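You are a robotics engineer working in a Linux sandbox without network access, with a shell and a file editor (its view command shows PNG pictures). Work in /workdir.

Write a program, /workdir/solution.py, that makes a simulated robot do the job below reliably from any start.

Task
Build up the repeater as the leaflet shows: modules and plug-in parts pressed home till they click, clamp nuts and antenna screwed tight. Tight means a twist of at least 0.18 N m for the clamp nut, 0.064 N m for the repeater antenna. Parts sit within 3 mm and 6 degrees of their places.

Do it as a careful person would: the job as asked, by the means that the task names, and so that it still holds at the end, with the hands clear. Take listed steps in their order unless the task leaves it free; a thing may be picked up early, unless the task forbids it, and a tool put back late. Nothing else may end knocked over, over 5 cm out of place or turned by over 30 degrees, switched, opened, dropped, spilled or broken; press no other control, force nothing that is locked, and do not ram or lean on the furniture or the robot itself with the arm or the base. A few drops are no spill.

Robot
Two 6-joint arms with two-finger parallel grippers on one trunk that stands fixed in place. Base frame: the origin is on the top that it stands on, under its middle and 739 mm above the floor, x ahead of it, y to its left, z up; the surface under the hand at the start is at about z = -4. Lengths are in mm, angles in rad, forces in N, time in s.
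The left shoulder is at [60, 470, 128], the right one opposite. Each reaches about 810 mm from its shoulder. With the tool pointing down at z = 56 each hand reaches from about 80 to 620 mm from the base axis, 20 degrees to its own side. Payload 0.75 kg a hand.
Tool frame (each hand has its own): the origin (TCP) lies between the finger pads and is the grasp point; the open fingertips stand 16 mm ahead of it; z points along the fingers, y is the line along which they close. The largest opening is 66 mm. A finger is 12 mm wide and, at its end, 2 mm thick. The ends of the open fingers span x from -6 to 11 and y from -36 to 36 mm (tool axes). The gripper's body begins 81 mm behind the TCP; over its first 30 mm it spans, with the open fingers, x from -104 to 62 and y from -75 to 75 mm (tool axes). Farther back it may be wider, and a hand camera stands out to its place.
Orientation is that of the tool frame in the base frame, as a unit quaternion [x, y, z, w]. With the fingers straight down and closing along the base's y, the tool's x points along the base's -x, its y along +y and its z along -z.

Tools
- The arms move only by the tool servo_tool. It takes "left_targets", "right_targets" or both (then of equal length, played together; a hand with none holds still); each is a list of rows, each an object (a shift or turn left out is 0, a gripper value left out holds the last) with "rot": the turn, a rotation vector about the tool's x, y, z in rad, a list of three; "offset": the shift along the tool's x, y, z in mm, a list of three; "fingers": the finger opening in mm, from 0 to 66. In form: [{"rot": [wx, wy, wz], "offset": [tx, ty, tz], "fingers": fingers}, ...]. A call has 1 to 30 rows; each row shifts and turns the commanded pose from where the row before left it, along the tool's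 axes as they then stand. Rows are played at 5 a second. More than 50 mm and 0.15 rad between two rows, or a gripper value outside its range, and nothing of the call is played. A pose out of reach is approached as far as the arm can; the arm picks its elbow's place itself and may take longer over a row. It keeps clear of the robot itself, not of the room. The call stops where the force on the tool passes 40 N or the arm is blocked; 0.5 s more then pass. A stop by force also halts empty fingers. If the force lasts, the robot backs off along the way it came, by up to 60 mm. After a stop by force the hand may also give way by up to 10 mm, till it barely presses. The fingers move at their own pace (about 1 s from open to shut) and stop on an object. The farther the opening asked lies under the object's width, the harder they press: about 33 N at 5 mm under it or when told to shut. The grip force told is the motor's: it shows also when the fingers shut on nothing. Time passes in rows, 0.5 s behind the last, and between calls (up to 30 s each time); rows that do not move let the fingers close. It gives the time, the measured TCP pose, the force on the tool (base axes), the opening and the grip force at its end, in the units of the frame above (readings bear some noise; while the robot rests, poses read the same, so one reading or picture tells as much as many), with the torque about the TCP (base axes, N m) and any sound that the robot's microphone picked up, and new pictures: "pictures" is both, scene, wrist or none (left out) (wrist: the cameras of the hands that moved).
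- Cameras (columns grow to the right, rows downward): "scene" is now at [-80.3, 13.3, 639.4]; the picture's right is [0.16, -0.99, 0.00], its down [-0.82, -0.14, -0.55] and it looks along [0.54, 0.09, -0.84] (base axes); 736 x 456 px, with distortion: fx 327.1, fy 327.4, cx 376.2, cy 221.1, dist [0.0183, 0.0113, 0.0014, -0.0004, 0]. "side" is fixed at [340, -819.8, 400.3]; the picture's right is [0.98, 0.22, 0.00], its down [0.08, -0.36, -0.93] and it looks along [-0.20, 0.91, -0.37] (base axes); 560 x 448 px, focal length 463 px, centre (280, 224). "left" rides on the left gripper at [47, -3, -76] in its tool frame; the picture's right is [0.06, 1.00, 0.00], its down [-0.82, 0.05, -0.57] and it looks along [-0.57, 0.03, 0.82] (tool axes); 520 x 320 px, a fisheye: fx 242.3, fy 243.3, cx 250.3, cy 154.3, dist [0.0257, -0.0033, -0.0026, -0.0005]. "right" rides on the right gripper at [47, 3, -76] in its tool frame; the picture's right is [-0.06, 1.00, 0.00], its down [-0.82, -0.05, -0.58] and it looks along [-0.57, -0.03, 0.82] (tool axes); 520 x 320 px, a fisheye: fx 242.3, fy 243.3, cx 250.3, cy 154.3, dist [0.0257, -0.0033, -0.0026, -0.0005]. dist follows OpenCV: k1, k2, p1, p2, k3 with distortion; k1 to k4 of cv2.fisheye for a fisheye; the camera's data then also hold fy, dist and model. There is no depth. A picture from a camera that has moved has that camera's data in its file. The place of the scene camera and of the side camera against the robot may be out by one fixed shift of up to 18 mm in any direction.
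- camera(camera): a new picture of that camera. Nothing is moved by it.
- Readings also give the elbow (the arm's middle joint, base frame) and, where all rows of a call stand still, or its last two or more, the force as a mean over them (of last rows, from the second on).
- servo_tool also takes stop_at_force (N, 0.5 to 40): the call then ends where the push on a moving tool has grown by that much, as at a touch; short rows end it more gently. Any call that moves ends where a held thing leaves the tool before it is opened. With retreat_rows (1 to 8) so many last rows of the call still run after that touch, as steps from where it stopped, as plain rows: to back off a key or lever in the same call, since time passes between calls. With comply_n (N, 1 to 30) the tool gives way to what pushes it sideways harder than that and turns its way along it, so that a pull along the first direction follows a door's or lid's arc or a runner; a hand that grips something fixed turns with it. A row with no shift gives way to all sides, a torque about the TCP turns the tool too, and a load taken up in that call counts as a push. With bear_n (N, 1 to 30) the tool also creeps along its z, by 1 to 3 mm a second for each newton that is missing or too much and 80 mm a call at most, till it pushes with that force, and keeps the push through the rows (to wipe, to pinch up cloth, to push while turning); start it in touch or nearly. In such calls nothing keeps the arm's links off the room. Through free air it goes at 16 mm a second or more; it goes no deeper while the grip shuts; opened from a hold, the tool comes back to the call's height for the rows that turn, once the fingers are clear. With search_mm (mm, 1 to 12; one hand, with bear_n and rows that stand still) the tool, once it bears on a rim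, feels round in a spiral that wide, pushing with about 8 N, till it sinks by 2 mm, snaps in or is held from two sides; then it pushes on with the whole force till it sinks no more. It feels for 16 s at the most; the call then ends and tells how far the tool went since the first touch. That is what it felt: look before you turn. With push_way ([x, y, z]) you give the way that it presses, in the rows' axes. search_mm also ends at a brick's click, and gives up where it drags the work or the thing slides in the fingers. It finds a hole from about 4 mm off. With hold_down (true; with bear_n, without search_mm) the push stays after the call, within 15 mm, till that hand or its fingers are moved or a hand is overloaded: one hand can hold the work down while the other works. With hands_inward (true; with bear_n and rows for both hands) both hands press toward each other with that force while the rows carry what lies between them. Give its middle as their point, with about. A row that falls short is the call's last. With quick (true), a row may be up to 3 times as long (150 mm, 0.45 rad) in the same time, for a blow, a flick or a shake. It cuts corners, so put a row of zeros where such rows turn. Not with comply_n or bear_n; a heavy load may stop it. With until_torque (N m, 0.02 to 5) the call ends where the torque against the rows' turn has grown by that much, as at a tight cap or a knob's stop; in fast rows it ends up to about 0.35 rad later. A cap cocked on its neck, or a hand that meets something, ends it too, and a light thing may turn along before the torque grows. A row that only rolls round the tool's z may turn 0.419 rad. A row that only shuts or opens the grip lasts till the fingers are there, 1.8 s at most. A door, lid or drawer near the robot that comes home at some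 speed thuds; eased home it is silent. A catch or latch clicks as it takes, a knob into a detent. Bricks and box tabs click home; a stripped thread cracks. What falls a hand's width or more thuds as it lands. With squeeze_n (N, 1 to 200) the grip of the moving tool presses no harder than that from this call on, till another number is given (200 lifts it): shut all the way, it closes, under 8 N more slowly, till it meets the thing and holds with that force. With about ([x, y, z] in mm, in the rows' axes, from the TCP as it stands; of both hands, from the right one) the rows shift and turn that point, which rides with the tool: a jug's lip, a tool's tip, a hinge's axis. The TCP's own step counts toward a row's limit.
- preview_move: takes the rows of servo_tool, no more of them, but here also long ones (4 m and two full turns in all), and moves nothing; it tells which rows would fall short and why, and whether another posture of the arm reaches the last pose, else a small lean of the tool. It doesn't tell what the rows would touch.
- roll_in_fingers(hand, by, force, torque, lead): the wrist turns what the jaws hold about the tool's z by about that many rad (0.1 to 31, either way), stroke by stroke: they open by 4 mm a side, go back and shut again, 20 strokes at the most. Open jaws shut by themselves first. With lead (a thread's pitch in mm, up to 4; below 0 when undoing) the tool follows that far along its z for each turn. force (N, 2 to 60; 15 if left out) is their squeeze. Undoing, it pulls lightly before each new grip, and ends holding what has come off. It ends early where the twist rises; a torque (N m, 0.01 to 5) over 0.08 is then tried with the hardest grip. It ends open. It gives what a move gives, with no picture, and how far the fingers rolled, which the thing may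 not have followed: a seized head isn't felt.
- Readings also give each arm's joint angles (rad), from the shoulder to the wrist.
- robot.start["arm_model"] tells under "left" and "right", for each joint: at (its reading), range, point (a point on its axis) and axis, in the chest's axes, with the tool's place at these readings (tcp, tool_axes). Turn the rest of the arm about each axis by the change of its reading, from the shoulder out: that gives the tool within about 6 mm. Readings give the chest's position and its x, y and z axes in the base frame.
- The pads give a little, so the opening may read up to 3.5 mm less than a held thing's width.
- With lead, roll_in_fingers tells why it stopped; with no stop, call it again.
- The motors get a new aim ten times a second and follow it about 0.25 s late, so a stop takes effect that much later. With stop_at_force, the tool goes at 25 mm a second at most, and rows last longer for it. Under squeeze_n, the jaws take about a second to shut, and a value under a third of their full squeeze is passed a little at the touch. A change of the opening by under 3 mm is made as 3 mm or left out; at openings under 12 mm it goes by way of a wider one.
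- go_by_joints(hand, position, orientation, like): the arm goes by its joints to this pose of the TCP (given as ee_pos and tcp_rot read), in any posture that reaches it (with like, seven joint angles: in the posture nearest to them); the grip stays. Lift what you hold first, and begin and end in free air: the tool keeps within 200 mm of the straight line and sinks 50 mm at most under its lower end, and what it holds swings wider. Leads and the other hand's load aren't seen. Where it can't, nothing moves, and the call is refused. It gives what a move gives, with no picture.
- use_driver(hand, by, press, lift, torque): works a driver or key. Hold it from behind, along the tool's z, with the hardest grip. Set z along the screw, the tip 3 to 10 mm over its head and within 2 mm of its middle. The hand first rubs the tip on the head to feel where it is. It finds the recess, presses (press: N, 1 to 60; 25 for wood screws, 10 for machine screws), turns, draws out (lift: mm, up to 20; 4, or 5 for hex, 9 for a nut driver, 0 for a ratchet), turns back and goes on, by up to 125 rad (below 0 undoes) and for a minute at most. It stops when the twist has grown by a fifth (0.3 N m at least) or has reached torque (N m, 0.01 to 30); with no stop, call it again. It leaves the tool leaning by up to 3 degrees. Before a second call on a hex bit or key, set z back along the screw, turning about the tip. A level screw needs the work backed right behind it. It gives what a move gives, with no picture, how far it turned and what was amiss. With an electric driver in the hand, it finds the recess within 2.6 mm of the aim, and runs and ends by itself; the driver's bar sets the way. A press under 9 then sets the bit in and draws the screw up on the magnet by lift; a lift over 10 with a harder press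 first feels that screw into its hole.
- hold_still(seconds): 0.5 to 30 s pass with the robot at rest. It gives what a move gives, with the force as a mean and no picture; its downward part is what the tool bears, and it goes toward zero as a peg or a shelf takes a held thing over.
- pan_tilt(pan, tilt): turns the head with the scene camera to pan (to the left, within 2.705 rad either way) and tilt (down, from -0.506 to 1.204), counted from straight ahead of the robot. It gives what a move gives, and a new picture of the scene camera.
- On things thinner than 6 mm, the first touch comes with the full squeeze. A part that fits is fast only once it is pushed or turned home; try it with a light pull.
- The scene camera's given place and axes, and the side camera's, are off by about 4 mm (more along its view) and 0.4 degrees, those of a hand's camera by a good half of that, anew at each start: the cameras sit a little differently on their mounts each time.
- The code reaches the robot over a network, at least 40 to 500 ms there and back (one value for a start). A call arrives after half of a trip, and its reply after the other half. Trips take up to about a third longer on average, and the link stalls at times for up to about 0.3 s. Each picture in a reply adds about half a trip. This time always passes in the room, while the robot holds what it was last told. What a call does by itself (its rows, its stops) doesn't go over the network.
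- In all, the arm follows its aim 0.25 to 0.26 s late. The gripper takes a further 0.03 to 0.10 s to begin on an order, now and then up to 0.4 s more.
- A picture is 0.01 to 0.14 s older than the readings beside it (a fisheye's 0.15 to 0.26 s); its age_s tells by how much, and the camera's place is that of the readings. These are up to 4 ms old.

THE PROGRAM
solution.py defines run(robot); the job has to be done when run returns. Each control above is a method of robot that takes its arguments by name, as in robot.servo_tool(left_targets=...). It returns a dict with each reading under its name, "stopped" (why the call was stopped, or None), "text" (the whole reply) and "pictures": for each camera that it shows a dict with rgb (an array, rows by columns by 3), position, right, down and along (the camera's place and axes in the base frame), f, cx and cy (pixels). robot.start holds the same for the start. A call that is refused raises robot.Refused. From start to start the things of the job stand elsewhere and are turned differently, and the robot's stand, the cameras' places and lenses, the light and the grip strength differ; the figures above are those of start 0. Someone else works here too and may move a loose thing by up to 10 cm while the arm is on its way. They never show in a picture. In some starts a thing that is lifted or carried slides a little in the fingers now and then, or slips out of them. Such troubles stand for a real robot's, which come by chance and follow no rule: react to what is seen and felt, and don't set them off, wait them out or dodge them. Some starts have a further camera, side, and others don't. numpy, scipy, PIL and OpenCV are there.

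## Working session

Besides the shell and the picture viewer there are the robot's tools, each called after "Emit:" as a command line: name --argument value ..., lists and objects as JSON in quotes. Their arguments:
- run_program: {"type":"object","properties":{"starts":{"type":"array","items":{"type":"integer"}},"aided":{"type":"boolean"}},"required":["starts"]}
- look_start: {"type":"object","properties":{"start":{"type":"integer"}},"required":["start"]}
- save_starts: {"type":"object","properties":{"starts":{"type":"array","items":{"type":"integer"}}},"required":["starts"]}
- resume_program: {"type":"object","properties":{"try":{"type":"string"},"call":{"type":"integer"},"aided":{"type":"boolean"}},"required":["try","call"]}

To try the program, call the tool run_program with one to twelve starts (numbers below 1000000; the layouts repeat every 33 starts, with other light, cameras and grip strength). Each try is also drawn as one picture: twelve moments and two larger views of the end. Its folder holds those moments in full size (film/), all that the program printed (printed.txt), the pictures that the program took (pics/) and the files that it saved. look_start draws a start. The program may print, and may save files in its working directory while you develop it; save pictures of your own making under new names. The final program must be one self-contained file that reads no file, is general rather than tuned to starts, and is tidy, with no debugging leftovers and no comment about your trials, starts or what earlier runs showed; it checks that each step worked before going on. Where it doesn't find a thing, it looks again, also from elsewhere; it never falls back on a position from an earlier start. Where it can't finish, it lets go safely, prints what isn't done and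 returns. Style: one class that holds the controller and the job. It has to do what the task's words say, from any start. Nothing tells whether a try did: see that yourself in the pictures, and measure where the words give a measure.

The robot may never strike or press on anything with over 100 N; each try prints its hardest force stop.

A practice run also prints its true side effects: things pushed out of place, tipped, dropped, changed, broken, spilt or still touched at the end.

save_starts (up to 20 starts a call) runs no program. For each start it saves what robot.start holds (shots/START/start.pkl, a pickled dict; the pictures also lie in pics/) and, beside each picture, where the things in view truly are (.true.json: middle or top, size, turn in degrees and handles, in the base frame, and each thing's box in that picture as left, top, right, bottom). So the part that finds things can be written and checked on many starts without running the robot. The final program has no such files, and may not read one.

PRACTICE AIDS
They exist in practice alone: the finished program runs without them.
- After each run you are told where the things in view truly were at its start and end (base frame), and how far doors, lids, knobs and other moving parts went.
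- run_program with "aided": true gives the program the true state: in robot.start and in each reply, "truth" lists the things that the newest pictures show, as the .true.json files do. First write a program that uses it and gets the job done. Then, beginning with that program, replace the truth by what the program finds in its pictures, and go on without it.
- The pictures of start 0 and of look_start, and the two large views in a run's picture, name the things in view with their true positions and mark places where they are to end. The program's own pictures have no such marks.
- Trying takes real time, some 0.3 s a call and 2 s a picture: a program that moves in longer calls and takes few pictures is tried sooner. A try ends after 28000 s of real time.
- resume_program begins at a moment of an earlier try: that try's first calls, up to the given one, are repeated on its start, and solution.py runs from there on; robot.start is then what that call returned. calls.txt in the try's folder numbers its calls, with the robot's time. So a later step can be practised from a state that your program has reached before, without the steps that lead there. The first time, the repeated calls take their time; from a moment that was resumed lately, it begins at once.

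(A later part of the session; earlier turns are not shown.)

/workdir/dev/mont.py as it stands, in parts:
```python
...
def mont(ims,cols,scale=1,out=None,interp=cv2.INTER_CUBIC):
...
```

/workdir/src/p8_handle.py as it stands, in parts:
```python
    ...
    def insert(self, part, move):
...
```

```bash
cd /workdir && cut -c1-170 runs/012_start9/dbg.txt | grep -v "register True" | head -190
```

```text
#18 74   register False [0.85 0.  ] [13.  0.] [0. 0. 0. 0. 0. 0.] [10.33  5.73 -0.3 ]
#18 74   recognise power module share 0.92 False [-4.38 -1.77 15.83] [ 1. -0. -0.]
#19 81   register False [0.66 0.  ] [14.  0.] [0. 0. 0. 0. 0. 0.] [10.33  5.73 -0.3 ]
#19 81   recognise power module share 0.95 True [-4.92 -2.97 14.29] [ 1.    0.   -0.01]
#19 81 PLAN power module left w60 c5.5 g0.0 20>-70 [-201.56  -30.04   60.  ] 0.2s
#20 89   pick power module share 0.90/103 [ 2.1  -0.25 -1.84 -0.45 -0.07 -0.23]
#23 94   fingers 0 -> 59.7 26.5 tool-goal [ 0.61  0.76  0.98 -0.02 -0.08 -0.14] moved [-0.39 -0.5  -0.48]
#24 97   check_grip power module share 0.92/99 [ 0.46 -0.11 -0.28  0.05 -0.06 -0.47]
#26 106   check_grip power module share 0.56/100 [-5.58  2.89 -0.21 -0.25 -0.68 -0.75]
#26 106   WIDE share 0.89 [-6.03  6.35 -0.04 -0.21 -0.03 -1.12]
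#29 110   fingers 66 -> 66.0 0.1 tool-goal [-0.15 -0.14  1.17 -0.05  0.16 -0.08] moved [ 0.95 -0.34 -1.03]
#30 112 PLAN power module left w32 c0.6 g0.0 50>-40 seat 0.0s
#32 124   pick power module share 0.90/119 [ 0.04  0.43 -2.97  0.66  0.57 -0.03]
#35 129   fingers 0 -> 31.8 27.3 tool-goal [ 0.18  0.24  0.78 -0.02  0.04  0.19] moved [ 0.15 -0.56 -0.76]
#36 132   check_grip power module share 0.76/93 [-0.17 -0.7   1.06 -0.48 -0.01 -0.06]
#38 140   check_grip power module share 0.81/93 [ 0.36  0.03  0.14  0.02 -0.01 -0.1 ]
#39 142   check_grip power module share 0.84/92 [-0.01  0.06 -0.09 -0.09 -0.18  0.01]
#40 143 hover [-1.37 -0.54 30.54 -0.15  0.17 -0.02] [-1.2  2.1  0. ]
#40 143 SNAP
#41 146 first [-0.04 -0.37 23.85 -0.1   0.08 -0.01] [ 0.7 -1.5  1.4]
#42 148 push 5 [-0.26  0.03 14.56  0.46  0.12 -0.16] [-0.76 -0.3   5.66]
#43 149 push 10 [-0.13  0.23 12.09  0.23 -0.05 -0.09] [ 0.6 -0.9  6.7]
#44 151 [([378.0, 108.0, 45.0], -93.0, 0, [15.0, 75.0])]
#44 151   register False [0.48 0.42] [129.   1.] [0. 0. 0. 0. 0. 0.] [10.41  5.36 -0.35]
#44 151   check_grip power module share 0.85/92 [ 0.12 -0.05  0.05  0.08 -0.28 -0.07]
#44 151 end [ 0.17  0.29 12.02  0.44 -0.32 -0.17] [ 2.9 -5.  -4.1]
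#45 152   fingers 36 -> 35.8 0.0 tool-goal [ 0.12  0.13 -0.    0.   -0.15  0.01] moved [0.01 0.   0.01]
#47 158 PRESS left [ 0.  0. -1.] [([378.0, 108.0, 45.0], -93.0, 0, [15.0, 75.0])]
#49 162 press 6 [-0.22  0.16 11.64 -0.12 -0.09  0.19] [-0.7  2.7  4.5]
#50 163 press 12 [ 0.09  0.17 10.64 -0.12 -0.09  0.2 ] [ 0.  -0.5 10.9]
#51 165    servo_tool: None | heard: snap
#51 165 press 18 [-0.8   0.86  2.41  0.37  0.49  0.23] [ 2.9 -4.3 16.4]
#52 166 [([378.0, 108.0, 36.0], -93.0, 1, [5.0, 67.0])]
#52 166 SNAP
#53 169   register False [0. 0.] [0. 0.] [0. 0. 0. 0. 0. 0.] [10.41  5.36 -0.35]
#53 169   recognise receiver module share 0.90 False [-5.5  -3.78 29.67] [-0.  0.  1.]
#54 176   register False [0.83 0.  ] [14.  2.] [0. 0. 0. 0. 0. 0.] [10.41  5.36 -0.35]
#54 176   recognise receiver module share 0.86 True [-5.13 -3.27 29.62] [-0.01  0.    1.  ]
#54 176 PLAN receiver module left w32 c0.0 g0.0 -0>0 seat 0.0s
#55 182   pick receiver module share 0.89/102 [-0.36  0.79  1.24  0.53 -0.08 -0.06]
#58 187   fingers 0 -> 31.8 27.0 tool-goal [-1.49 -0.7   0.55  0.09  0.31 -0.01] moved [ 0.02  0.71 -0.9 ]
#59 190   check_grip receiver module share 0.77/103 [ 0.04  0.23 -0.39  0.3   0.03 -0.14]
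#60 194   check_grip receiver module share 0.79/103 [ 0.03 -0.22  0.31 -0.13  0.08 -0.03]
#61 197   check_grip receiver module share 0.76/103 [-0.04  0.06 -0.1   0.07 -0.05 -0.14]
#62 198 hover [ 0.58  0.51 32.35  0.07 -0.01 -0.08] [ 0.6 -1.   2.5]
#62 198 SNAP
#63 200 first [ 0.16  0.12 23.05  0.08  0.   -0.11] [ 0.6 -1.4  1.3]
#64 203 push 5 [ 0.1   0.19 12.83  0.22 -0.09 -0.01] [-0.74  0.31  6.56]
#65 204 push 10 [ 0.    0.29 10.86  0.11 -0.1  -0.  ] [-7.   9.3  7.3]
#66 205 [([376.0, 56.0, 45.0], -93.0, 1, [14.0, 76.0])]
#66 205   check_grip receiver module share 0.75/103 [-0.05 -0.24  0.14 -0.46  0.04  0.06]
#66 205 end [-0.24  0.05 11.19 -0.25 -0.11  0.06] [  9.5 -13.6  -0.8]
#67 207   fingers 36 -> 35.8 0.1 tool-goal [ 0.13  0.39 -0.01 -0.07 -0.11 -0.  ] moved [ 0.62 -0.89  1.18]
#69 211 PRESS left [ 0. -0. -1.] [([376.0, 56.0, 45.0], -93.0, 1, [14.0, 76.0])]
#71 214 press 6 [ 1.07  0.13 11.97 -0.05 -0.09  0.01] [-0.1  0.7  3.7]
#72 216 press 12 [ 0.69 -1.14 11.15 -0.27 -0.32 -0.2 ] [-0.2  0.2  9. ]
#73 217 press 18 [-0.31 -1.32  9.85 -0.27 -0.32 -0.18] [-0.7 -0.9 21.4]
#74 219    servo_tool: None | heard: snap
#74 219 press 24 [ 0.09 -0.53  1.8   0.41  0.15 -0.16] [ 3.7 -4.8 27.1]
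#75 220 [([375.0, 56.0, 35.0], -93.0, 0, [5.0, 65.0])]
#75 220 SNAP
#77 229   register False [0. 0.] [0. 0.] [0. 0. 0. 0. 0. 0.] [ 9.99  5.35 -0.31]
#77 229   recognise control module share 0.91 False [-4.16 -2.34 17.17] [ 1.  0. -0.]
#78 235   register False [0. 0.] [0. 0.] [0. 0. 0. 0. 0. 0.] [ 9.99  5.35 -0.31]
#78 235   recognise control module share 0.82 False [-4.02 -3.54 15.54] [ 1.    0.01 -0.  ]
#80 246   register False [0. 0.] [0. 0.] [0. 0. 0. 0. 0. 0.] [ 9.99  5.35 -0.31]
#80 246   recognise control module share 0.86 True [-1.96 -2.4  17.33] [ 1. -0. -0.]
#80 246 PLAN control module left w60 c5.4 g0.0 40>-50 [-221.84  114.95   60.  ] 0.3s
#82 255   pick control module share 0.94/114 [ 0.49  0.84  0.38 -0.21 -0.09 -0.45]
#85 260   fingers 0 -> 59.6 27.2 tool-goal [ 1.17 -1.28  0.59 -0.01 -0.18 -0.03] moved [-0.12  0.23 -0.2 ]
#86 263   check_grip control module share 0.87/107 [ 0.3  -0.15 -0.29  0.03  0.07  0.14]
#88 270   check_grip control module share 0.74/107 [-0.14  0.09 -0.01 -0.14 -0.02 -0.27]
#88 270   WIDE share 0.74 [-0.21  0.12 -0.03 -0.12 -0.04 -0.38]
#91 274   fingers 66 -> 66.0 0.2 tool-goal [ 0.69 -0.09  1.84  0.17  0.05 -0.05] moved [-0.04 -0.15 -0.4 ]
#92 277 PLAN control module left w32 c0.8 g0.0 60>-30 seat 0.0s
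#94 286   pick control module share 0.85/107 [-0.69 -0.35 -3.29  0.94 -0.54 -0.22]
#97 291   fingers 0 -> 31.7 27.1 tool-goal [ 0.08  0.57  0.55 -0.   -0.2   0.24] moved [ 0.04 -0.66 -0.39]
#98 294   check_grip control module share 0.72/110 [-0.15 -1.02  0.34 -0.19  0.32  0.09]
#100 303   check_grip control module share 0.68/110 [-0.04 -0.18  0.21  0.01  0.13 -0.05]
#101 305   check_grip control module share 0.71/109 [-0.08 -0.32  0.13 -0.14  0.01  0.16]
#102 307 hover [-0.7  -1.53 30.9  -0.26  0.37  0.06] [-0.6  1.6  1.2]
#102 307 SNAP
#103 309 first [-0.43 -0.32 24.03  0.04  0.15  0.19] [ 0.7 -2.3  2.8]
#104 311 push 5 [ 0.24 -0.06 14.52  0.01 -0.21 -0.17] [-1.1 -0.2  8.2]
#105 313 push 10 [ 0.17  0.29 11.02  0.22  0.07 -0.2 ] [-2.4  7.3  5.9]
#106 314 [([373.0, 4.0, 50.0], -93.0, 0, [15.0, 85.0])]
#106 314   check_grip control module share 0.73/109 [-0.12  0.27 -0.1   0.22  0.12 -0.04]
#106 314 end [-0.33  0.47 10.83  0.53  0.2  -0.4 ] [-2.6  6.   2.1]
#107 315   fingers 36 -> 35.7 0.1 tool-goal [-0.08  0.02 -0.18  0.02 -0.1  -0.08] moved [-0.42  0.2  -0.98]
#109 322 PRESS left [ 0.  0. -1.] [([373.0, 4.0, 50.0], -93.0, 0, [15.0, 85.0])]
#111 326 press 6 [ 0.23  1.22 12.77 -0.22 -0.12  0.15] [-2.1  3.3  0.3]
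#112 327 press 12 [ 0.32  1.61 11.7  -0.07  0.05  0.23] [-8.  12.3  1.9]
#113 329 press 18 [ 0.92  1.82  9.88  0.02 -0.03  0.25] [-4.5  8.  10.4]
#114 330 press 24 [ 0.82  1.93  9.35 -0.14 -0.2   0.19] [ 1.5 -1.1 19.6]
#115 332    servo_tool: None | heard: snap
#115 332 press 30 [0.11 1.93 1.81 0.26 0.22 0.22] [-2.2  2.7 16.9]
#116 333 [([373.0, 4.0, 40.0], -93.0, 1, [5.0, 76.0])]
#116 333 SNAP
#117 339   register False [0. 0.] [0. 0.] [0. 0. 0. 0. 0. 0.] [ 9.84  5.36 -0.28]
#117 339   recognise transmitter module share 0.99 False [-4.75 -4.03 16.96] [1. 0. 0.]
#118 346   register False [0. 0.] [0. 0.] [0. 0. 0. 0. 0. 0.] [ 9.84  5.36 -0.28]
#118 346   recognise transmitter module share 0.94 True [-3.92 -3.69 15.91] [ 1.  0. -0.]
#118 346 PLAN transmitter module left w60 c5.5 g0.0 20>-70 [-181.57    9.96   60.  ] 0.4s
#119 354   pick transmitter module share 0.99/102 [ 1.71 -0.17 -0.1  -0.18 -0.01  0.13]
#122 359   fingers 0 -> 59.7 27.1 tool-goal [ 0.04 -0.5   0.3   0.12 -0.06  0.14] moved [-0.02  0.11 -0.22]
#123 362   check_grip transmitter module share 0.91/100 [-5.47  0.05 -0.26 -0.11 -0.03  1.62]
#123 362   WIDE share 0.92 [-5.58  0.04 -0.25 -0.08 -0.02  1.78]
#125 371   check_grip transmitter module share 0.90/100 [-0.11  0.   -0.07 -0.01 -0.14 -0.25]
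#128 375   fingers 66 -> 66.0 0.0 tool-goal [ 0.04  0.23  1.87 -0.16  0.15  0.01] moved [ 1.13 -0.34  0.2 ]
#129 377 PLAN transmitter module left w32 c0.8 g0.0 60>-30 seat 0.0s
#131 388   pick transmitter module share 0.88/102 [ 0.   -0.92 -2.3   0.65 -0.39  0.09]
#134 393   fingers 0 -> 31.8 27.2 tool-goal [ 0.44  1.3   0.77 -0.07 -0.23  0.15] moved [ 0.34 -1.12 -0.01]
#135 396   check_grip transmitter module share 0.86/105 [-0.12  0.14 -0.09  0.23 -0.27  0.04]
#137 405   check_grip transmitter module share 0.82/105 [ 0.23 -0.39  0.2  -0.13 -0.01 -0.2 ]
#138 408   check_grip transmitter module share 0.77/105 [ 0.04 -0.04  0.02  0.02 -0.13  0.01]
#139 409 hover [-0.64 -0.14 32.16 -0.26  0.07  0.07] [ 0.5 -0.7  1.5]
#139 409 SNAP
#140 411 first [ 0.26  0.49 22.49 -0.25  0.08  0.14] [0.2 0.1 1.2]
#141 414 push 5 [ 0.45 -0.11 12.11  0.14  0.18  0.03] [-3.4 10.6  2.6]
#142 415 push 10 [ 0.56 -0.11 10.12  0.3   0.11 -0.07] [-0.3  1.4  9. ]
#143 416 [([370.0, -48.0, 44.0], -93.0, 1, [14.0, 75.0])]
#143 416   register False [0.25 0.93] [82. 53.] [0. 0. 0. 0. 0. 0.] [ 9.89  5.33 -0.27]
#143 416   check_grip transmitter module share 0.78/105 [ 0.07 -0.13  0.06 -0.07 -0.02 -0.13]
#143 416 end [ 0.63 -0.27 10.41  0.2   0.19 -0.21] [-6.4 19.9 -0.8]
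#144 418   fingers 36 -> 35.8 0.2 tool-goal [ 0.08 -0.02  0.    0.11  0.04  0.02] moved [ 1.37 -1.4   3.02]
#149 440 PRESS right [ 0.  0. -1.] [([370.0, -48.0, 44.0], -93.0, 1, [14.0, 75.0])]
#151 444 press 6 [-1.9   2.59  9.8   0.27  0.04  0.26] [ 4.   5.  12.9]
#152 445 press 12 [-2.11  2.29  9.2   0.27  0.04  0.26] [-3.1 -2.2 13.8]
#153 446    servo_tool: None | heard: snap
#153 446 press 18 [-2.81  2.18  1.4  -0.3   0.39  0.41] [ 1.4  2.6 17.3]
#154 448 [([370.0, -48.0, 35.0], -93.0, 1, [5.0, 66.0])]
#154 448 SNAP
#158 467   register False [0.24 0.98] [205.  52.] [0. 0. 0. 0. 0. 0.] [ 9.89  5.33 -0.27]
#158 467   recognise clamp bar share 0.97 True [-4.18 -1.32  5.26] [0. 0. 1.]
#158 467 PLAN clamp bar left w16 c0.0 g0.0 -10>-10 seat 0.0s
#159 472   pick clamp bar share 0.94/31 [-2.39  0.65 -0.93  0.07 -0.05 -0.04]
#162 477   fingers 0 -> 15.3 26.5 tool-goal [ 1.35 -0.27  1.16  0.04 -0.21 -0.05] moved [-0.41 -0.21 -0.09]
#163 479   check_grip clamp bar share 0.93/28 [-0.74  0.12 -1.37  0.07  1.14  0.01]
#164 481    servo_tool: stopped in row 5 (left hand): the held thing left the tool;  | stopped in row 5 (left hand): the held thing left the tool; the commanded pose is n
#164 481 FAIL stopped in row 5 (left hand): the held thing left the tool; the commanded pose is now the measured one
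#166 494   register False [0.  0.9] [0. 9.] [0. 0. 0. 0. 0. 0.] [ 9.89  5.33 -0.27]
#166 494   recognise orange link share 0.89 True [-7.32 -1.26  6.21] [-0. -1.  0.]
#166 494 PLAN orange link right w44 c2.1 g0.6 -30>60 seat 0.0s
#167 501   pick orange link share 0.76/56 [ 0.25 -0.53 -0.73 -0.64  0.67  0.01]
#170 506   fingers 0 -> 42.9 27.1 tool-goal [ 1.39 -0.38  0.49 -0.21 -0.38 -0.36] moved [-0.58 -0.01 -0.5 ]
#171 508   check_grip orange link share 0.55/49 [-0.19  1.09  0.37  0.08 -0.01  0.14]
#171 508   WIDE share 0.59 [-0.21  1.44  0.76 -0.05 -0.02  0.12]
#173 518   register False [0.29 0.93] [141.  38.] [0. 0. 0. 0. 0. 0.] [ 9.89  5.33 -0.27]
#173 518   check_grip orange link share 0.55/47 [ 0.    0.66 -0.07  1.22  0.16 -0.15]
#173 518   find_seat power module share 0.68/62 [-1.76  1.47  0.72  0.11 -0.04  0.26]
#173 518   find_seat receiver module share 0.66/65 [-0.95  1.02  0.62  0.13 -0.02  0.38]
#174 520   register False [0.39 0.85] [151.  40.] [0. 0. 0. 0. 0. 0.] [ 9.89  5.33 -0.27]
#174 520   check_grip orange link share 0.54/47 [-0.07 -0.34  0.17 -0.67  0.06  0.04]
#174 520   find_seat power module share 0.67/91 [-1.84  1.42  0.83  0.16 -0.04  0.27]
#174 520   find_seat receiver module share 0.66/83 [-0.87  1.44  0.63  0.1  -0.03  0.25]
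#175 521 hover [ 0.51  0.78 13.31 -0.1  -0.34  0.17] [-0.3  1.9  2.6]
#175 521 SNAP
#176 524 first [-0.57 -0.09  9.7   0.34 -0.5   0.46] [-3.4 -9.   6.5]
#177 526 circle 0.8 [ 0.07 -0.55  7.56  0.09 -0.18  0.12] [-1.4 -7.8  2.3]
#178 528 push 5 [ 0.28 -1.11  3.37 -0.06 -0.33 -0.09] [ -2.9 -14.2   3.2]
#179 529 push 10 [-0.08 -0.75  2.52  0.37 -0.33  0.15] [-3.1  1.5 10.6]
#180 531 push 15 [-0.12 -0.97  2.06  1.05 -0.42  0.08] [ -4.7 -13.4  17.7]
#181 532 [([329.0, 84.0, 71.0], 87.0, 1, [56.0, 87.0])]
#181 532   register False [0.48 0.96] [209.  28.] [0. 0. 0. 0. 0. 0.] [ 9.89  5.33 -0.27]
#181 532   check_grip orange link share 0.56/49 [-0.02 -0.08  0.05 -0.46  0.06 -0.03]
#181 532   find_seat power module share 0.66/112 [-1.43  1.11  0.85  0.18 -0.02  0.31]
#181 532   find_seat receiver module share 0.63/98 [-0.86  1.31  0.6   0.08 -0.02  0.11]
#181 532 end [-0.26 -0.84  2.85  0.83 -0.66 -0.32] [-3.5 -6.6  2.7]
#182 534   fingers 48 -> 48.0 0.0 tool-goal [ 0.02  0.13  0.68 -0.29 -0.22 -0.43] moved [-0.2   1.69 -0.41]
#187 556 PRESS left [ 0. -0. -1.] [([329.0, 84.0, 71.0], 87.0, 1, [56.0, 86.0])]
#189 560 press 6 [-0.7  -0.78  2.25 -0.07  0.08 -0.07] [ 0.3 -2.6  7.7]
#190 562 press 12 [-0.68 -1.18  2.05 -0.38 -0.02 -0.06] [-0.7  1.  14.8]
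#191 563 press 18 [-0.78 -1.18  1.85 -0.38 -0.02 -0.06] [-1.  -0.5 22. ]
#192 565    servo_tool: None | heard: snap
#192 565 press 24 [-0.97 -1.37  1.25 -0.37 -0.02 -0.05] [ 1.1 -2.4 34.2]
#193 566 [([328.0, 84.0, 70.0], 87.0, 1, [55.0, 85.0])]
#193 566 SNAP
#197 583   register False [0.   0.97] [ 0. 36.] [0. 0. 0. 0. 0. 0.] [ 9.89  5.33 -0.27]
#197 583   recognise white link share 0.89 True [-5.31 -1.36  6.6 ] [ 0. -1. -0.]
#197 583 PLAN white link right w44 c1.7 g0.6 -30>60 seat 0.0s
#199 591   pick white link share 0.89/57 [ 0.2   0.42 -0.66  0.83  0.    0.09]
#202 596   fingers 0 -> 42.9 27.3 tool-goal [-0.48 -1.27  0.28 -0.13 -0.26  0.13] moved [ 0.8  -0.01 -0.62]
#203 599   check_grip white link share 0.76/47 [-0.28 -0.17  0.44  1.11 -0.07  0.21]
#205 607   register False [0.31 0.94] [144.  46.] [0. 0. 0. 0. 0. 0.] [ 9.89  5.33 -0.27]
#205 607   check_grip white link share 0.70/47 [ 0.18 -0.52  0.91 -0.98  0.   -0.21]
#205 607   find_seat receiver module share 0.74/73 [-1.2   0.64  0.48  0.09  0.02  0.5 ]
#205 607   find_seat control module share 0.64/76 [-1.03  1.35  0.56  0.09 -0.02  0.24]
#206 609   register False [0.32 0.9 ] [156.  46.] [0. 0. 0. 0. 0. 0.] [ 9.89  5.33 -0.27]
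#206 609   check_grip white link share 0.71/47 [ 0.1  -0.17  0.31  0.4   0.03 -0.04]
#206 609   find_seat receiver module share 0.73/85 [-1.04  0.66  0.47  0.09 -0.    0.33]
```

```bash
cd /workdir && cut -c1-140 runs/012_start9/dbg.txt | awk -F'[# ]' '$2>206' | grep -v "register\|SNAP\|find_seat\|\[(\[" | sed 's/  */ /g' | head -120
```

```text
#207 611 hover [ 0.87 -0.34 13.15 0.01 -0.02 -0.29] [-0.2 0.4 3.2]
#208 613 first [-0.53 -0.54 8.96 0.47 0.11 0.42] [-1.6 -0.3 6.1]
#209 616 circle 0.8 [-0.53 -0.78 9.01 0.31 0.32 0.28] [ 0. -5.7 3.5]
#210 619 circle 1.5 [-0.49 -0.9 8.91 0.3 0.22 0.23] [ -1.1 -10.1 2.6]
#211 623 circle 2.3 [-0.53 -0.93 8.76 0.15 0.53 0.14] [ -1.8 -10.7 4.5]
#212 624 check_grip white link share 0.71/47 [-0.03 0.02 -0.02 -0.07 -0.05 0.01]
#212 624 STUCK [-0.3 -0.89 8.77 0.11 0.43 0.08] [ -1.7 -12.1 2.6]
#213 626 push 5 [-0.36 -1.03 8.75 0.05 0.33 0.03] [-1.1 -7.8 6.5]
#214 627 push 10 [ 0.42 -1.17 2.77 -0.46 -0.24 -0.15] [ 0.7 -1.4 4.6]
#215 629 push 15 [-0.42 -1.03 1.97 0.67 -0.02 0.2 ] [-3.5 -1.4 16.2]
#216 630 check_grip white link share 0.71/47 [ 0.05 -0.04 0.07 0.23 -0.05 -0.01]
#216 630 end [-0.33 -0.5 2.51 1.42 -0.12 0.26] [0.4 0.5 3.9]
#217 632 fingers 48 -> 47.9 0.0 tool-goal [ 0.03 -0.2 0.25 -0.07 -0.52 0.09] moved [-0.76 -1.09 -0.59]
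#221 643 press 6 [ 0.37 -0.24 1.92 0.35 -0.22 0.06] [-2.8 -4.3 2.6]
#222 645 press 12 [ 0.06 -0.44 1.84 0.26 -0.15 0.23] [-3.5 -6.6 8.7]
#223 646 servo_tool: None | heard: snap
#223 646 press 18 [ 0.17 0.16 1.12 0.43 -0.13 0.15] [-1.7 -3. 13.3]
#225 652 recognise black link share 0.79 True [-6.54 -2.43 6.72] [ 0. -1. 0.]
#225 652 PLAN black link right w44 c1.9 g0.6 -30>60 seat 0.0s
#226 658 pick black link share 0.84/57 [ 0. 1.03 -1.73 0.57 0.08 0.26]
#229 663 fingers 0 -> 42.9 27.0 tool-goal [ 0.33 -0.5 0.82 0.04 0.23 0.16] moved [-0.51 0.02 -1. ]
#230 666 check_grip black link share 0.79/46 [ 0.01 -0.57 -0.53 0.77 0.05 0.05]
#231 672 check_grip black link share 0.61/45 [-0.1 0.26 -0.36 0.97 -0.08 0. ]
#231 672 WIDE share 0.75 [-0.01 -5.48 9.42 13.71 -0.08 -0.02]
#232 674 check_grip black link share 0.70/37 [ 0. 0.24 -0.16 0.56 -0.09 -0.08]
#233 676 hover [ 0.06 -0.18 15.38 0.29 0.3 0.13] [-2.3 -4.2 5.3]
#234 678 first [-0.51 -0.42 14.89 0.67 0.2 0.08] [-5.9 -5.3 15.3]
#235 681 circle 0.8 [-0.47 -0.34 15. 0.41 0.51 0.21] [ -5.6 -11.1 10.8]
#236 684 circle 1.5 [-0.59 -0.24 15. 0.41 0.47 0.31] [ -4.9 -12.4 10. ]
#237 688 circle 2.3 [-0.64 -0.18 14.81 0.4 0.3 0.12] [ -6.2 -13.5 10.2]
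#238 689 check_grip black link share 0.62/37 [ 0. -0.12 0.05 -0.2 -0.15 0.08]
#238 689 STUCK [-0.65 0.04 15.02 0.24 0.04 0.16] [ -4.9 -13.6 9.2]
#239 691 push 5 [-0.57 0.02 15.17 0.08 0.15 0.21] [0.8 0.2 2.9]
#240 693 push 10 [-0.66 -0.03 15.05 -0.03 0.04 0.17] [ 0.5 -0.6 8. ]
#241 694 push 15 [-0.68 -0.01 14.95 -0.03 0.15 0.21] [ 0.3 0. 10.6]
#242 695 check_grip black link share 0.63/37 [-0. 0.1 -0.09 0.28 -0.11 -0.01]
#242 695 end [-0.53 -0.11 15.32 0.15 -0.08 0.18] [ 0.3 2.3 -3.9]
#243 697 fingers 48 -> 47.5 0.0 tool-goal [ 0.36 -0.3 0.59 -0.1 0.12 -0.04] moved [-0.46 -0.89 0.71]
#247 708 press 6 [0.88 0.11 2.57 0.14 0.02 0.15] [-0.3 -0.7 12.5]
#248 709 press 12 [ 0.68 -0.09 2.45 0.25 -0.02 0.15] [-1.4 -1.2 16.7]
#249 711 servo_tool: None | heard: snap
#249 711 press 18 [ 0.28 -0.29 1.09 0.03 0.05 0.15] [ 1.1 0.7 27.1]
#252 723 recognise rear fuse share 0.65 True [-5.92 -1.13 5.49] [-0. -1. 0.]
#252 723 PLAN rear fuse right w26 c8.2 g0.6 8>8 [ 265.3 -262.7 4.5] 0.2s
#253 727 pick rear fuse share 0.66/54 [ 0.48 -0.75 0.01 0.16 0.05 0.05]
#256 732 fingers 0 -> 24.9 27.4 tool-goal [-0.43 -0.75 0.23 -0.37 -0.04 -0.1 ] moved [ 0.01 0. -0.63]
#257 734 check_grip rear fuse share 0.77/42 [-0.03 1.02 -0.13 -1.13 0.17 0.04]
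#258 738 check_grip rear fuse share 0.79/42 [ 0.06 -0.44 0.13 -1.05 0.11 0.17]
#261 742 fingers 38 -> 37.9 0.1 tool-goal [ 0.01 0.67 2.08 0.21 -0.08 0.17] moved [-0.22 -2.21 -2.54]
#262 744 PLAN rear fuse left w26 c2.0 g0.6 -45>45 seat 0.0s
#266 763 pick rear fuse share 0.71/45 [ 0.07 -0.73 -1.26 -0.13 -0.53 -0.07]
#269 768 fingers 0 -> 24.9 27.0 tool-goal [ 2.06 -1.5 1.59 -0.12 0.09 0.26] moved [-0.28 -0.3 0.09]
#270 770 check_grip rear fuse share 0.63/30 [ 0.12 -0.63 -0.16 3.56 0. 0.06]
#270 770 WIDE share 0.69 [-0.06 -5.79 12.47 7.53 -0.01 -0. ]
#271 777 check_grip rear fuse share 0.63/30 [ 0.04 0.3 -0.18 0.24 -0.02 0.22]
#272 779 check_grip rear fuse share 0.63/30 [-0.08 -0.08 -0.04 -0.62 0.02 0.05]
#273 780 hover [ 0.6 0.01 18.16 0.53 -0.16 0.12] [-3.9 3.7 14.6]
#274 782 first [ 0.25 4.61 15.83 1.25 -0.81 0.09] [-6. 6.5 21.3]
#275 785 circle 0.8 [ 0.18 5.49 15.08 1.3 -1.04 -0.33] [ 0.5 0.7 11.8]
#276 788 circle 1.5 [-0.18 6.31 14.86 1.18 -1.01 -0.09] [ 1.8 -3.4 10.2]
#277 792 circle 2.3 [-0.05 6.75 14.57 1.29 -1.04 0.03] [ 3.9 -4.8 9.7]
#278 793 check_grip rear fuse share 0.43/27 [ 0.04 -2.93 -0.21 -0.36 0.04 -0.29]
#278 793 WIDE share 0.86 [ 0.44 -0.67 -6.59 -24.84 0.3 -0.28]
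#278 793 STUCK [ 0.42 3.43 8.49 -23.64 -0.76 -0.36] [ 2.7 -4.1 9.2]
#279 796 push 5 [ 2.06 2. 13.42 0.79 -2.04 0.18] [-2.2 3.5 19.3]
#280 798 push 10 [ 1.51 1.58 12.76 0.21 -2.52 0.68] [ 2.4 -2.8 9.9]
#281 799 push 15 [ 1.9 1.54 12.89 0.36 -2.3 0.55] [-5.2 7.2 25. ]
#282 801 check_grip rear fuse share 0.85/39 [-0.17 1.02 -1.32 -1.54 0. -0.03]
#282 801 end [ 2.15 3.2 11.09 -1.27 -3.2 0.66] [-0.5 0.8 -1.9]
#283 802 fingers 30 -> 29.9 0.1 tool-goal [ 1.2 -0.82 -0.55 -0.89 0.15 -0.12] moved [-0.12 0.19 -0.1 ]
#287 814 press 6 [ 0.53 0.74 -5.6 0.28 0.63 0.35] [-1.7 3.1 1.7]
#288 816 press 12 [ -0.18 1.54 -11.05 0.68 1.04 0.38] [-1. 1.6 2.2]
#289 818 press 18 [ -1.71 3.45 -19.51 1.56 1.63 0.33] [-0.7 1.3 5.4]
#290 819 press 24 [ -0.32 4.35 -23.5 1.87 1.8 0.26] [ 5.2 -4.7 15.3]
#291 820 press 30 [ -0.32 4.35 -23.59 1.95 1.88 0.26] [-5. 5.9 21. ]
#295 837 recognise front fuse share 0.69 True [-8.57 -2.43 5.2 ] [ 0. -1. 0.]
#295 837 PLAN front fuse right w26 c7.5 g0.6 -0>0 [ 265.3 -262.7 4.5] 0.3s
#297 846 pick front fuse share 0.81/45 [-0.25 -0.29 -0.75 -0.1 -0.42 -0.07]
#300 851 fingers 0 -> 24.9 26.8 tool-goal [-0.15 -0.74 -0.13 0.05 0.23 0.06] moved [-0.2 -0.21 -1.39]
#301 853 check_grip front fuse share 0.72/33 [-0.08 0.63 0.41 -1.94 -0.03 -0.02]
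#303 862 check_grip front fuse share 0.67/33 [ 0.03 0.22 -0.05 -1.09 0.01 0.04]
#306 866 fingers 38 -> 37.9 0.1 tool-goal [0.43 0.77 1.83 0.21 0.13 0.04] moved [ 0.1 -1.01 -1.85]
#307 868 PLAN front fuse left w26 c2.9 g0.6 -45>45 seat 0.0s
#311 886 pick front fuse share 0.69/46 [ 0.72 -1.02 -0.89 0.07 -0.57 0.08]
#314 890 fingers 0 -> 24.9 27.5 tool-goal [1.95 1.55 1.18 0.07 0.04 0.19] moved [-1.46 -0.99 0.26]
#315 892 check_grip front fuse share 0.62/28 [-0. -0.5 -0.24 3.03 -0.02 0.04]
#315 892 WIDE share 0.74 [-0.06 -5.45 12.19 7.17 -0.02 0.09]
#316 899 check_grip front fuse share 0.65/29 [-0.15 0.29 -0.16 0.13 -0.09 0.21]
#317 901 check_grip front fuse share 0.69/28 [ 0.02 -0.22 0.18 -1.02 0.04 0.08]
#318 902 hover [ 0.15 -0.43 17.62 0.17 0.1 0.16] [-5.2 3.5 14.7]
#319 904 first [ 0.37 3.25 16.39 1.54 -0.66 -0.02] [-7.1 7.1 23.4]
#320 907 circle 0.8 [ 0.42 5.1 15.67 1.3 -0.84 0.04] [-1.5 -0.1 12.6]
#321 910 circle 1.5 [ 0.45 5.53 15.38 1.41 -0.86 0.16] [-0.6 -2.3 12.4]
#322 914 circle 2.3 [ 0.2 6.1 15.03 1.58 -0.93 0.03] [ 1.1 -3.8 10.6]
#323 915 check_grip front fuse share 0.45/25 [-0.08 -3.2 -0.14 -0.16 0.04 -0.18]
#323 915 WIDE share 0.82 [ 0.36 -0.72 -7.42 -23.87 0.36 -0.2 ]
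#323 915 STUCK [ 0.46 3.22 7.96 -22.37 -0.82 -0.75] [ 1.8 -5. 9.5]
#324 918 push 5 [ 0.95 3.72 15.05 1.31 -2.44 0.65] [-2.1 2.9 19.4]
#325 920 push 10 [ 0.71 3.55 14.75 0.6 -2.3 0.72] [ 3.1 -3.6 9.4]
#326 921 push 15 [ 0.56 3.43 14.57 0.42 -2.44 1.16] [ 3.2 -0.3 12.7]
#327 923 check_grip front fuse share 0.70/35 [-0.04 -1.19 -0.8 -0.59 0.01 0.06]
#327 923 WIDE share 0.72 [ 0. 1.16 -4.24 -5.7 0.01 0.06]
#327 923 end [ 0.05 3.96 10.27 -5.28 -3.36 0.87] [ 0.1 -4.8 -2.6]
#328 924 fingers 30 -> 29.9 0.1 tool-goal [ 1.17 -0.6 -0.46 -0.84 0.07 0.04] moved [ 0.03 -0.1 0.01]
#332 937 press 6 [ 0.49 1.67 -6.26 0.52 0.35 -0.08] [-2.7 3.4 0.6]
#333 938 press 12 [ -0.02 2.26 -11.3 0.9 0.8 0.01] [-3.2 3.8 0.9]
#334 940 press 18 [ -1.65 4.55 -19.02 1.8 1.51 0.04] [-2.5 3.9 5.6]
#335 941 press 24 [ -1.65 4.46 -19.12 1.8 1.51 0.04] [-3.7 4.8 15. ]
#336 943 press 30 [ -1.67 4.36 -19.23 2.05 1.57 0.03] [-1.1 1.7 24.7]
#340 957 recognise teal crystal share 0.73 True [-8.54 -2.79 5.94] [-0. -1. -0.]
#340 957 PLAN teal crystal right w32 c6.7 g0.9 -0>0 [ 113.42 -224.28 5.5 ] 0.3s
#341 963 pick teal crystal share 0.61/59 [-0.6 1.51 -0.16 -0.32 -0.41 0.06]
#344 968 fingers 0 -> 30.9 26.8 tool-goal [-0.49 -0.57 0.75 -0.26 0.11 -0.18] moved [-0.22 -0.58 -1.56]
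#345 970 check_grip teal crystal share 0.65/55 [ 1.76 -2.7 0.92 0.05 -0.01 0.51]
#345 970 WIDE share 0.48 [-2.63 4.32 0.68 -0.18 0. 22.92]
#347 980 check_grip teal crystal share 0.62/55 [ 0.5 -1.31 -0. 0.2 -0.02 0.21]
#350 984 fingers 44 -> 42.3 0.0 tool-goal [ 0.27 1.61 5.76 0.34 -0.27 0.09] moved [ 1.89 -3.59 -2.51]
#351 986 PLAN teal crystal right w20 c1.7 g0.6 -45>45 seat 0.0s
#353 994 pick teal crystal share 0.70/48 [-2.34 -1.15 -0.77 -0.04 -0.52 0.07]
#356 999 fingers 0 -> 18.9 27.6 tool-goal [ 0.17 -0.38 -0.85 0.11 -0.2 -0.17] moved [0.47 0.35 0.06]
```

```bash
cd /workdir && ls runs/012_start9/ov | awk -F_ '$1>=158' | tr '\n' ' '
```

```text
0158_rec_clamp_ba.jpg 0159_pick_clamp_ba.jpg 0163_check_grip_clamp_ba.jpg 0166_rec_orange_l.jpg 0167_pick_orange_l.jpg 0171_check_grip_orange_l.jpg 0171_wide.jpg 0173_check_grip_orange_l.jpg 0173_find_seat_power_mo.jpg 0173_find_seat_receiver.jpg 0174_check_grip_orange_l.jpg 0174_find_seat_power_mo.jpg 0174_find_seat_receiver.jpg 0181_check_grip_orange_l.jpg 0181_find_seat_power_mo.jpg 0181_find_seat_receiver.jpg 0197_rec_white_li.jpg 0199_pick_white_li.jpg 0203_check_grip_white_li.jpg 0205_check_grip_white_li.jpg 0205_find_seat_control_.jpg 0205_find_seat_receiver.jpg 0206_check_grip_white_li.jpg 0206_find_seat_control_.jpg 0206_find_seat_receiver.jpg 0212_check_grip_white_li.jpg 0212_find_seat_control_.jpg 0212_find_seat_receiver.jpg 0216_check_grip_white_li.jpg 0216_find_seat_control_.jpg 0216_find_seat_receiver.jpg 0225_rec_black_li.jpg 0226_pick_black_li.jpg 0230_check_grip_black_li.jpg 0231_check_grip_black_li.jpg 0231_find_seat_control_.jpg 0231_find_seat_transmit.jpg 0231_wide.jpg 0232_check_grip_black_li.jpg 0232_find_seat_control_.jpg 0232_find_seat_transmit.jpg 0238_check_grip_black_li.jpg 0238_find_seat_control_.jpg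 0238_find_seat_transmit.jpg 0242_check_grip_black_li.jpg 0242_find_seat_control_.jpg 0242_find_seat_transmit.jpg 0252_rec_rear_fus.jpg 0253_pick_rear_fus.jpg 0257_check_grip_rear_fus.jpg 0258_check_grip_rear_fus.jpg 0266_pick_rear_fus.jpg 0270_check_grip_rear_fus.jpg 0270_wide.jpg 0271_check_grip_rear_fus.jpg 0271_find_seat_power_mo.jpg 0272_check_grip_rear_fus.jpg 0272_find_seat_power_mo.jpg 0278_check_grip_rear_fus.jpg 0278_find_seat_power_mo.jpg 0278_wide.jpg 0282_check_grip_rear_fus.jpg 0282_find_seat_power_mo.jpg 0295_rec_front_fu.jpg 0297_pick_front_fu.jpg 0301_check_grip_front_fu.jpg 0303_check_grip_front_fu.jpg 0311_pick_front_fu.jpg 0315_check_grip_front_fu.jpg 0315_wide.jpg 0316_check_grip_front_fu.jpg 0316_find_seat_power_mo.jpg 0317_check_grip_front_fu.jpg 0317_find_seat_power_mo.jpg 0323_check_grip_front_fu.jpg 0323_find_seat_power_mo.jpg 0323_wide.jpg 0327_check_grip_front_fu.jpg 0327_find_seat_power_mo.jpg 0327_wide.jpg 0340_rec_teal_cry.jpg 0341_pick_teal_cry.jpg 0345_check_grip_teal_cry.jpg 0345_wide.jpg 0347_check_grip_teal_cry.jpg 0353_pick_teal_cry.jpg 0357_check_grip_teal_cry.jpg 0357_wide.jpg 0359_check_grip_teal_cry.jpg 0359_find_seat_receiver.jpg 0359_wide.jpg 
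```

```bash
cd /workdir && cat dev/mont.py && cd runs/012_start9/ov && python - <<'E'
import cv2,sys,numpy as np
sys.path.insert(0,'/workdir/dev')
from mont import mont
fs='0163_check_grip_clamp_ba 0171_check_grip_orange_l 0231_check_grip_black_li 0231_wide 0266_pick_rear_fus 0270_check_grip_rear_fus 0270_wide 0278_wide 0345_check_grip_teal_cry 0357_check_grip_teal_cry 0357_wide 0359_wide'.split()
ims=[]
for f in fs:
    im=cv2.imread(f+'.jpg')[140:520,290:730].copy();cv2.putText(im,f,(4,14),0,.45,(255,255,255),1);ims.append(im)
mont(ims,4,1,'/workdir/v/a.png')
E
```

```text
import cv2,numpy as np,sys
def mont(ims,cols,scale=1,out=None,interp=cv2.INTER_CUBIC):
    ims=[cv2.imread(i) if isinstance(i,str) else i for i in ims]
    ims=[cv2.resize(i,None,fx=scale,fy=scale,interpolation=interp) if scale!=1 else i for i in ims]
    h=max(i.shape[0] for i in ims);w=max(i.shape[1] for i in ims)
    rows=(len(ims)+cols-1)//cols
    M=np.zeros((rows*h,cols*w,3),np.uint8)
    for k,i in enumerate(ims): M[k//cols*h:k//cols*h+i.shape[0],k%cols*w:k%cols*w+i.shape[1]]=i if i.ndim==3 else i[...,None]
    if out: cv2.imwrite(out,M)
    return M
if __name__=='__main__':
    mont(sys.argv[4:],int(sys.argv[2]),float(sys.argv[3]),sys.argv[1])
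```

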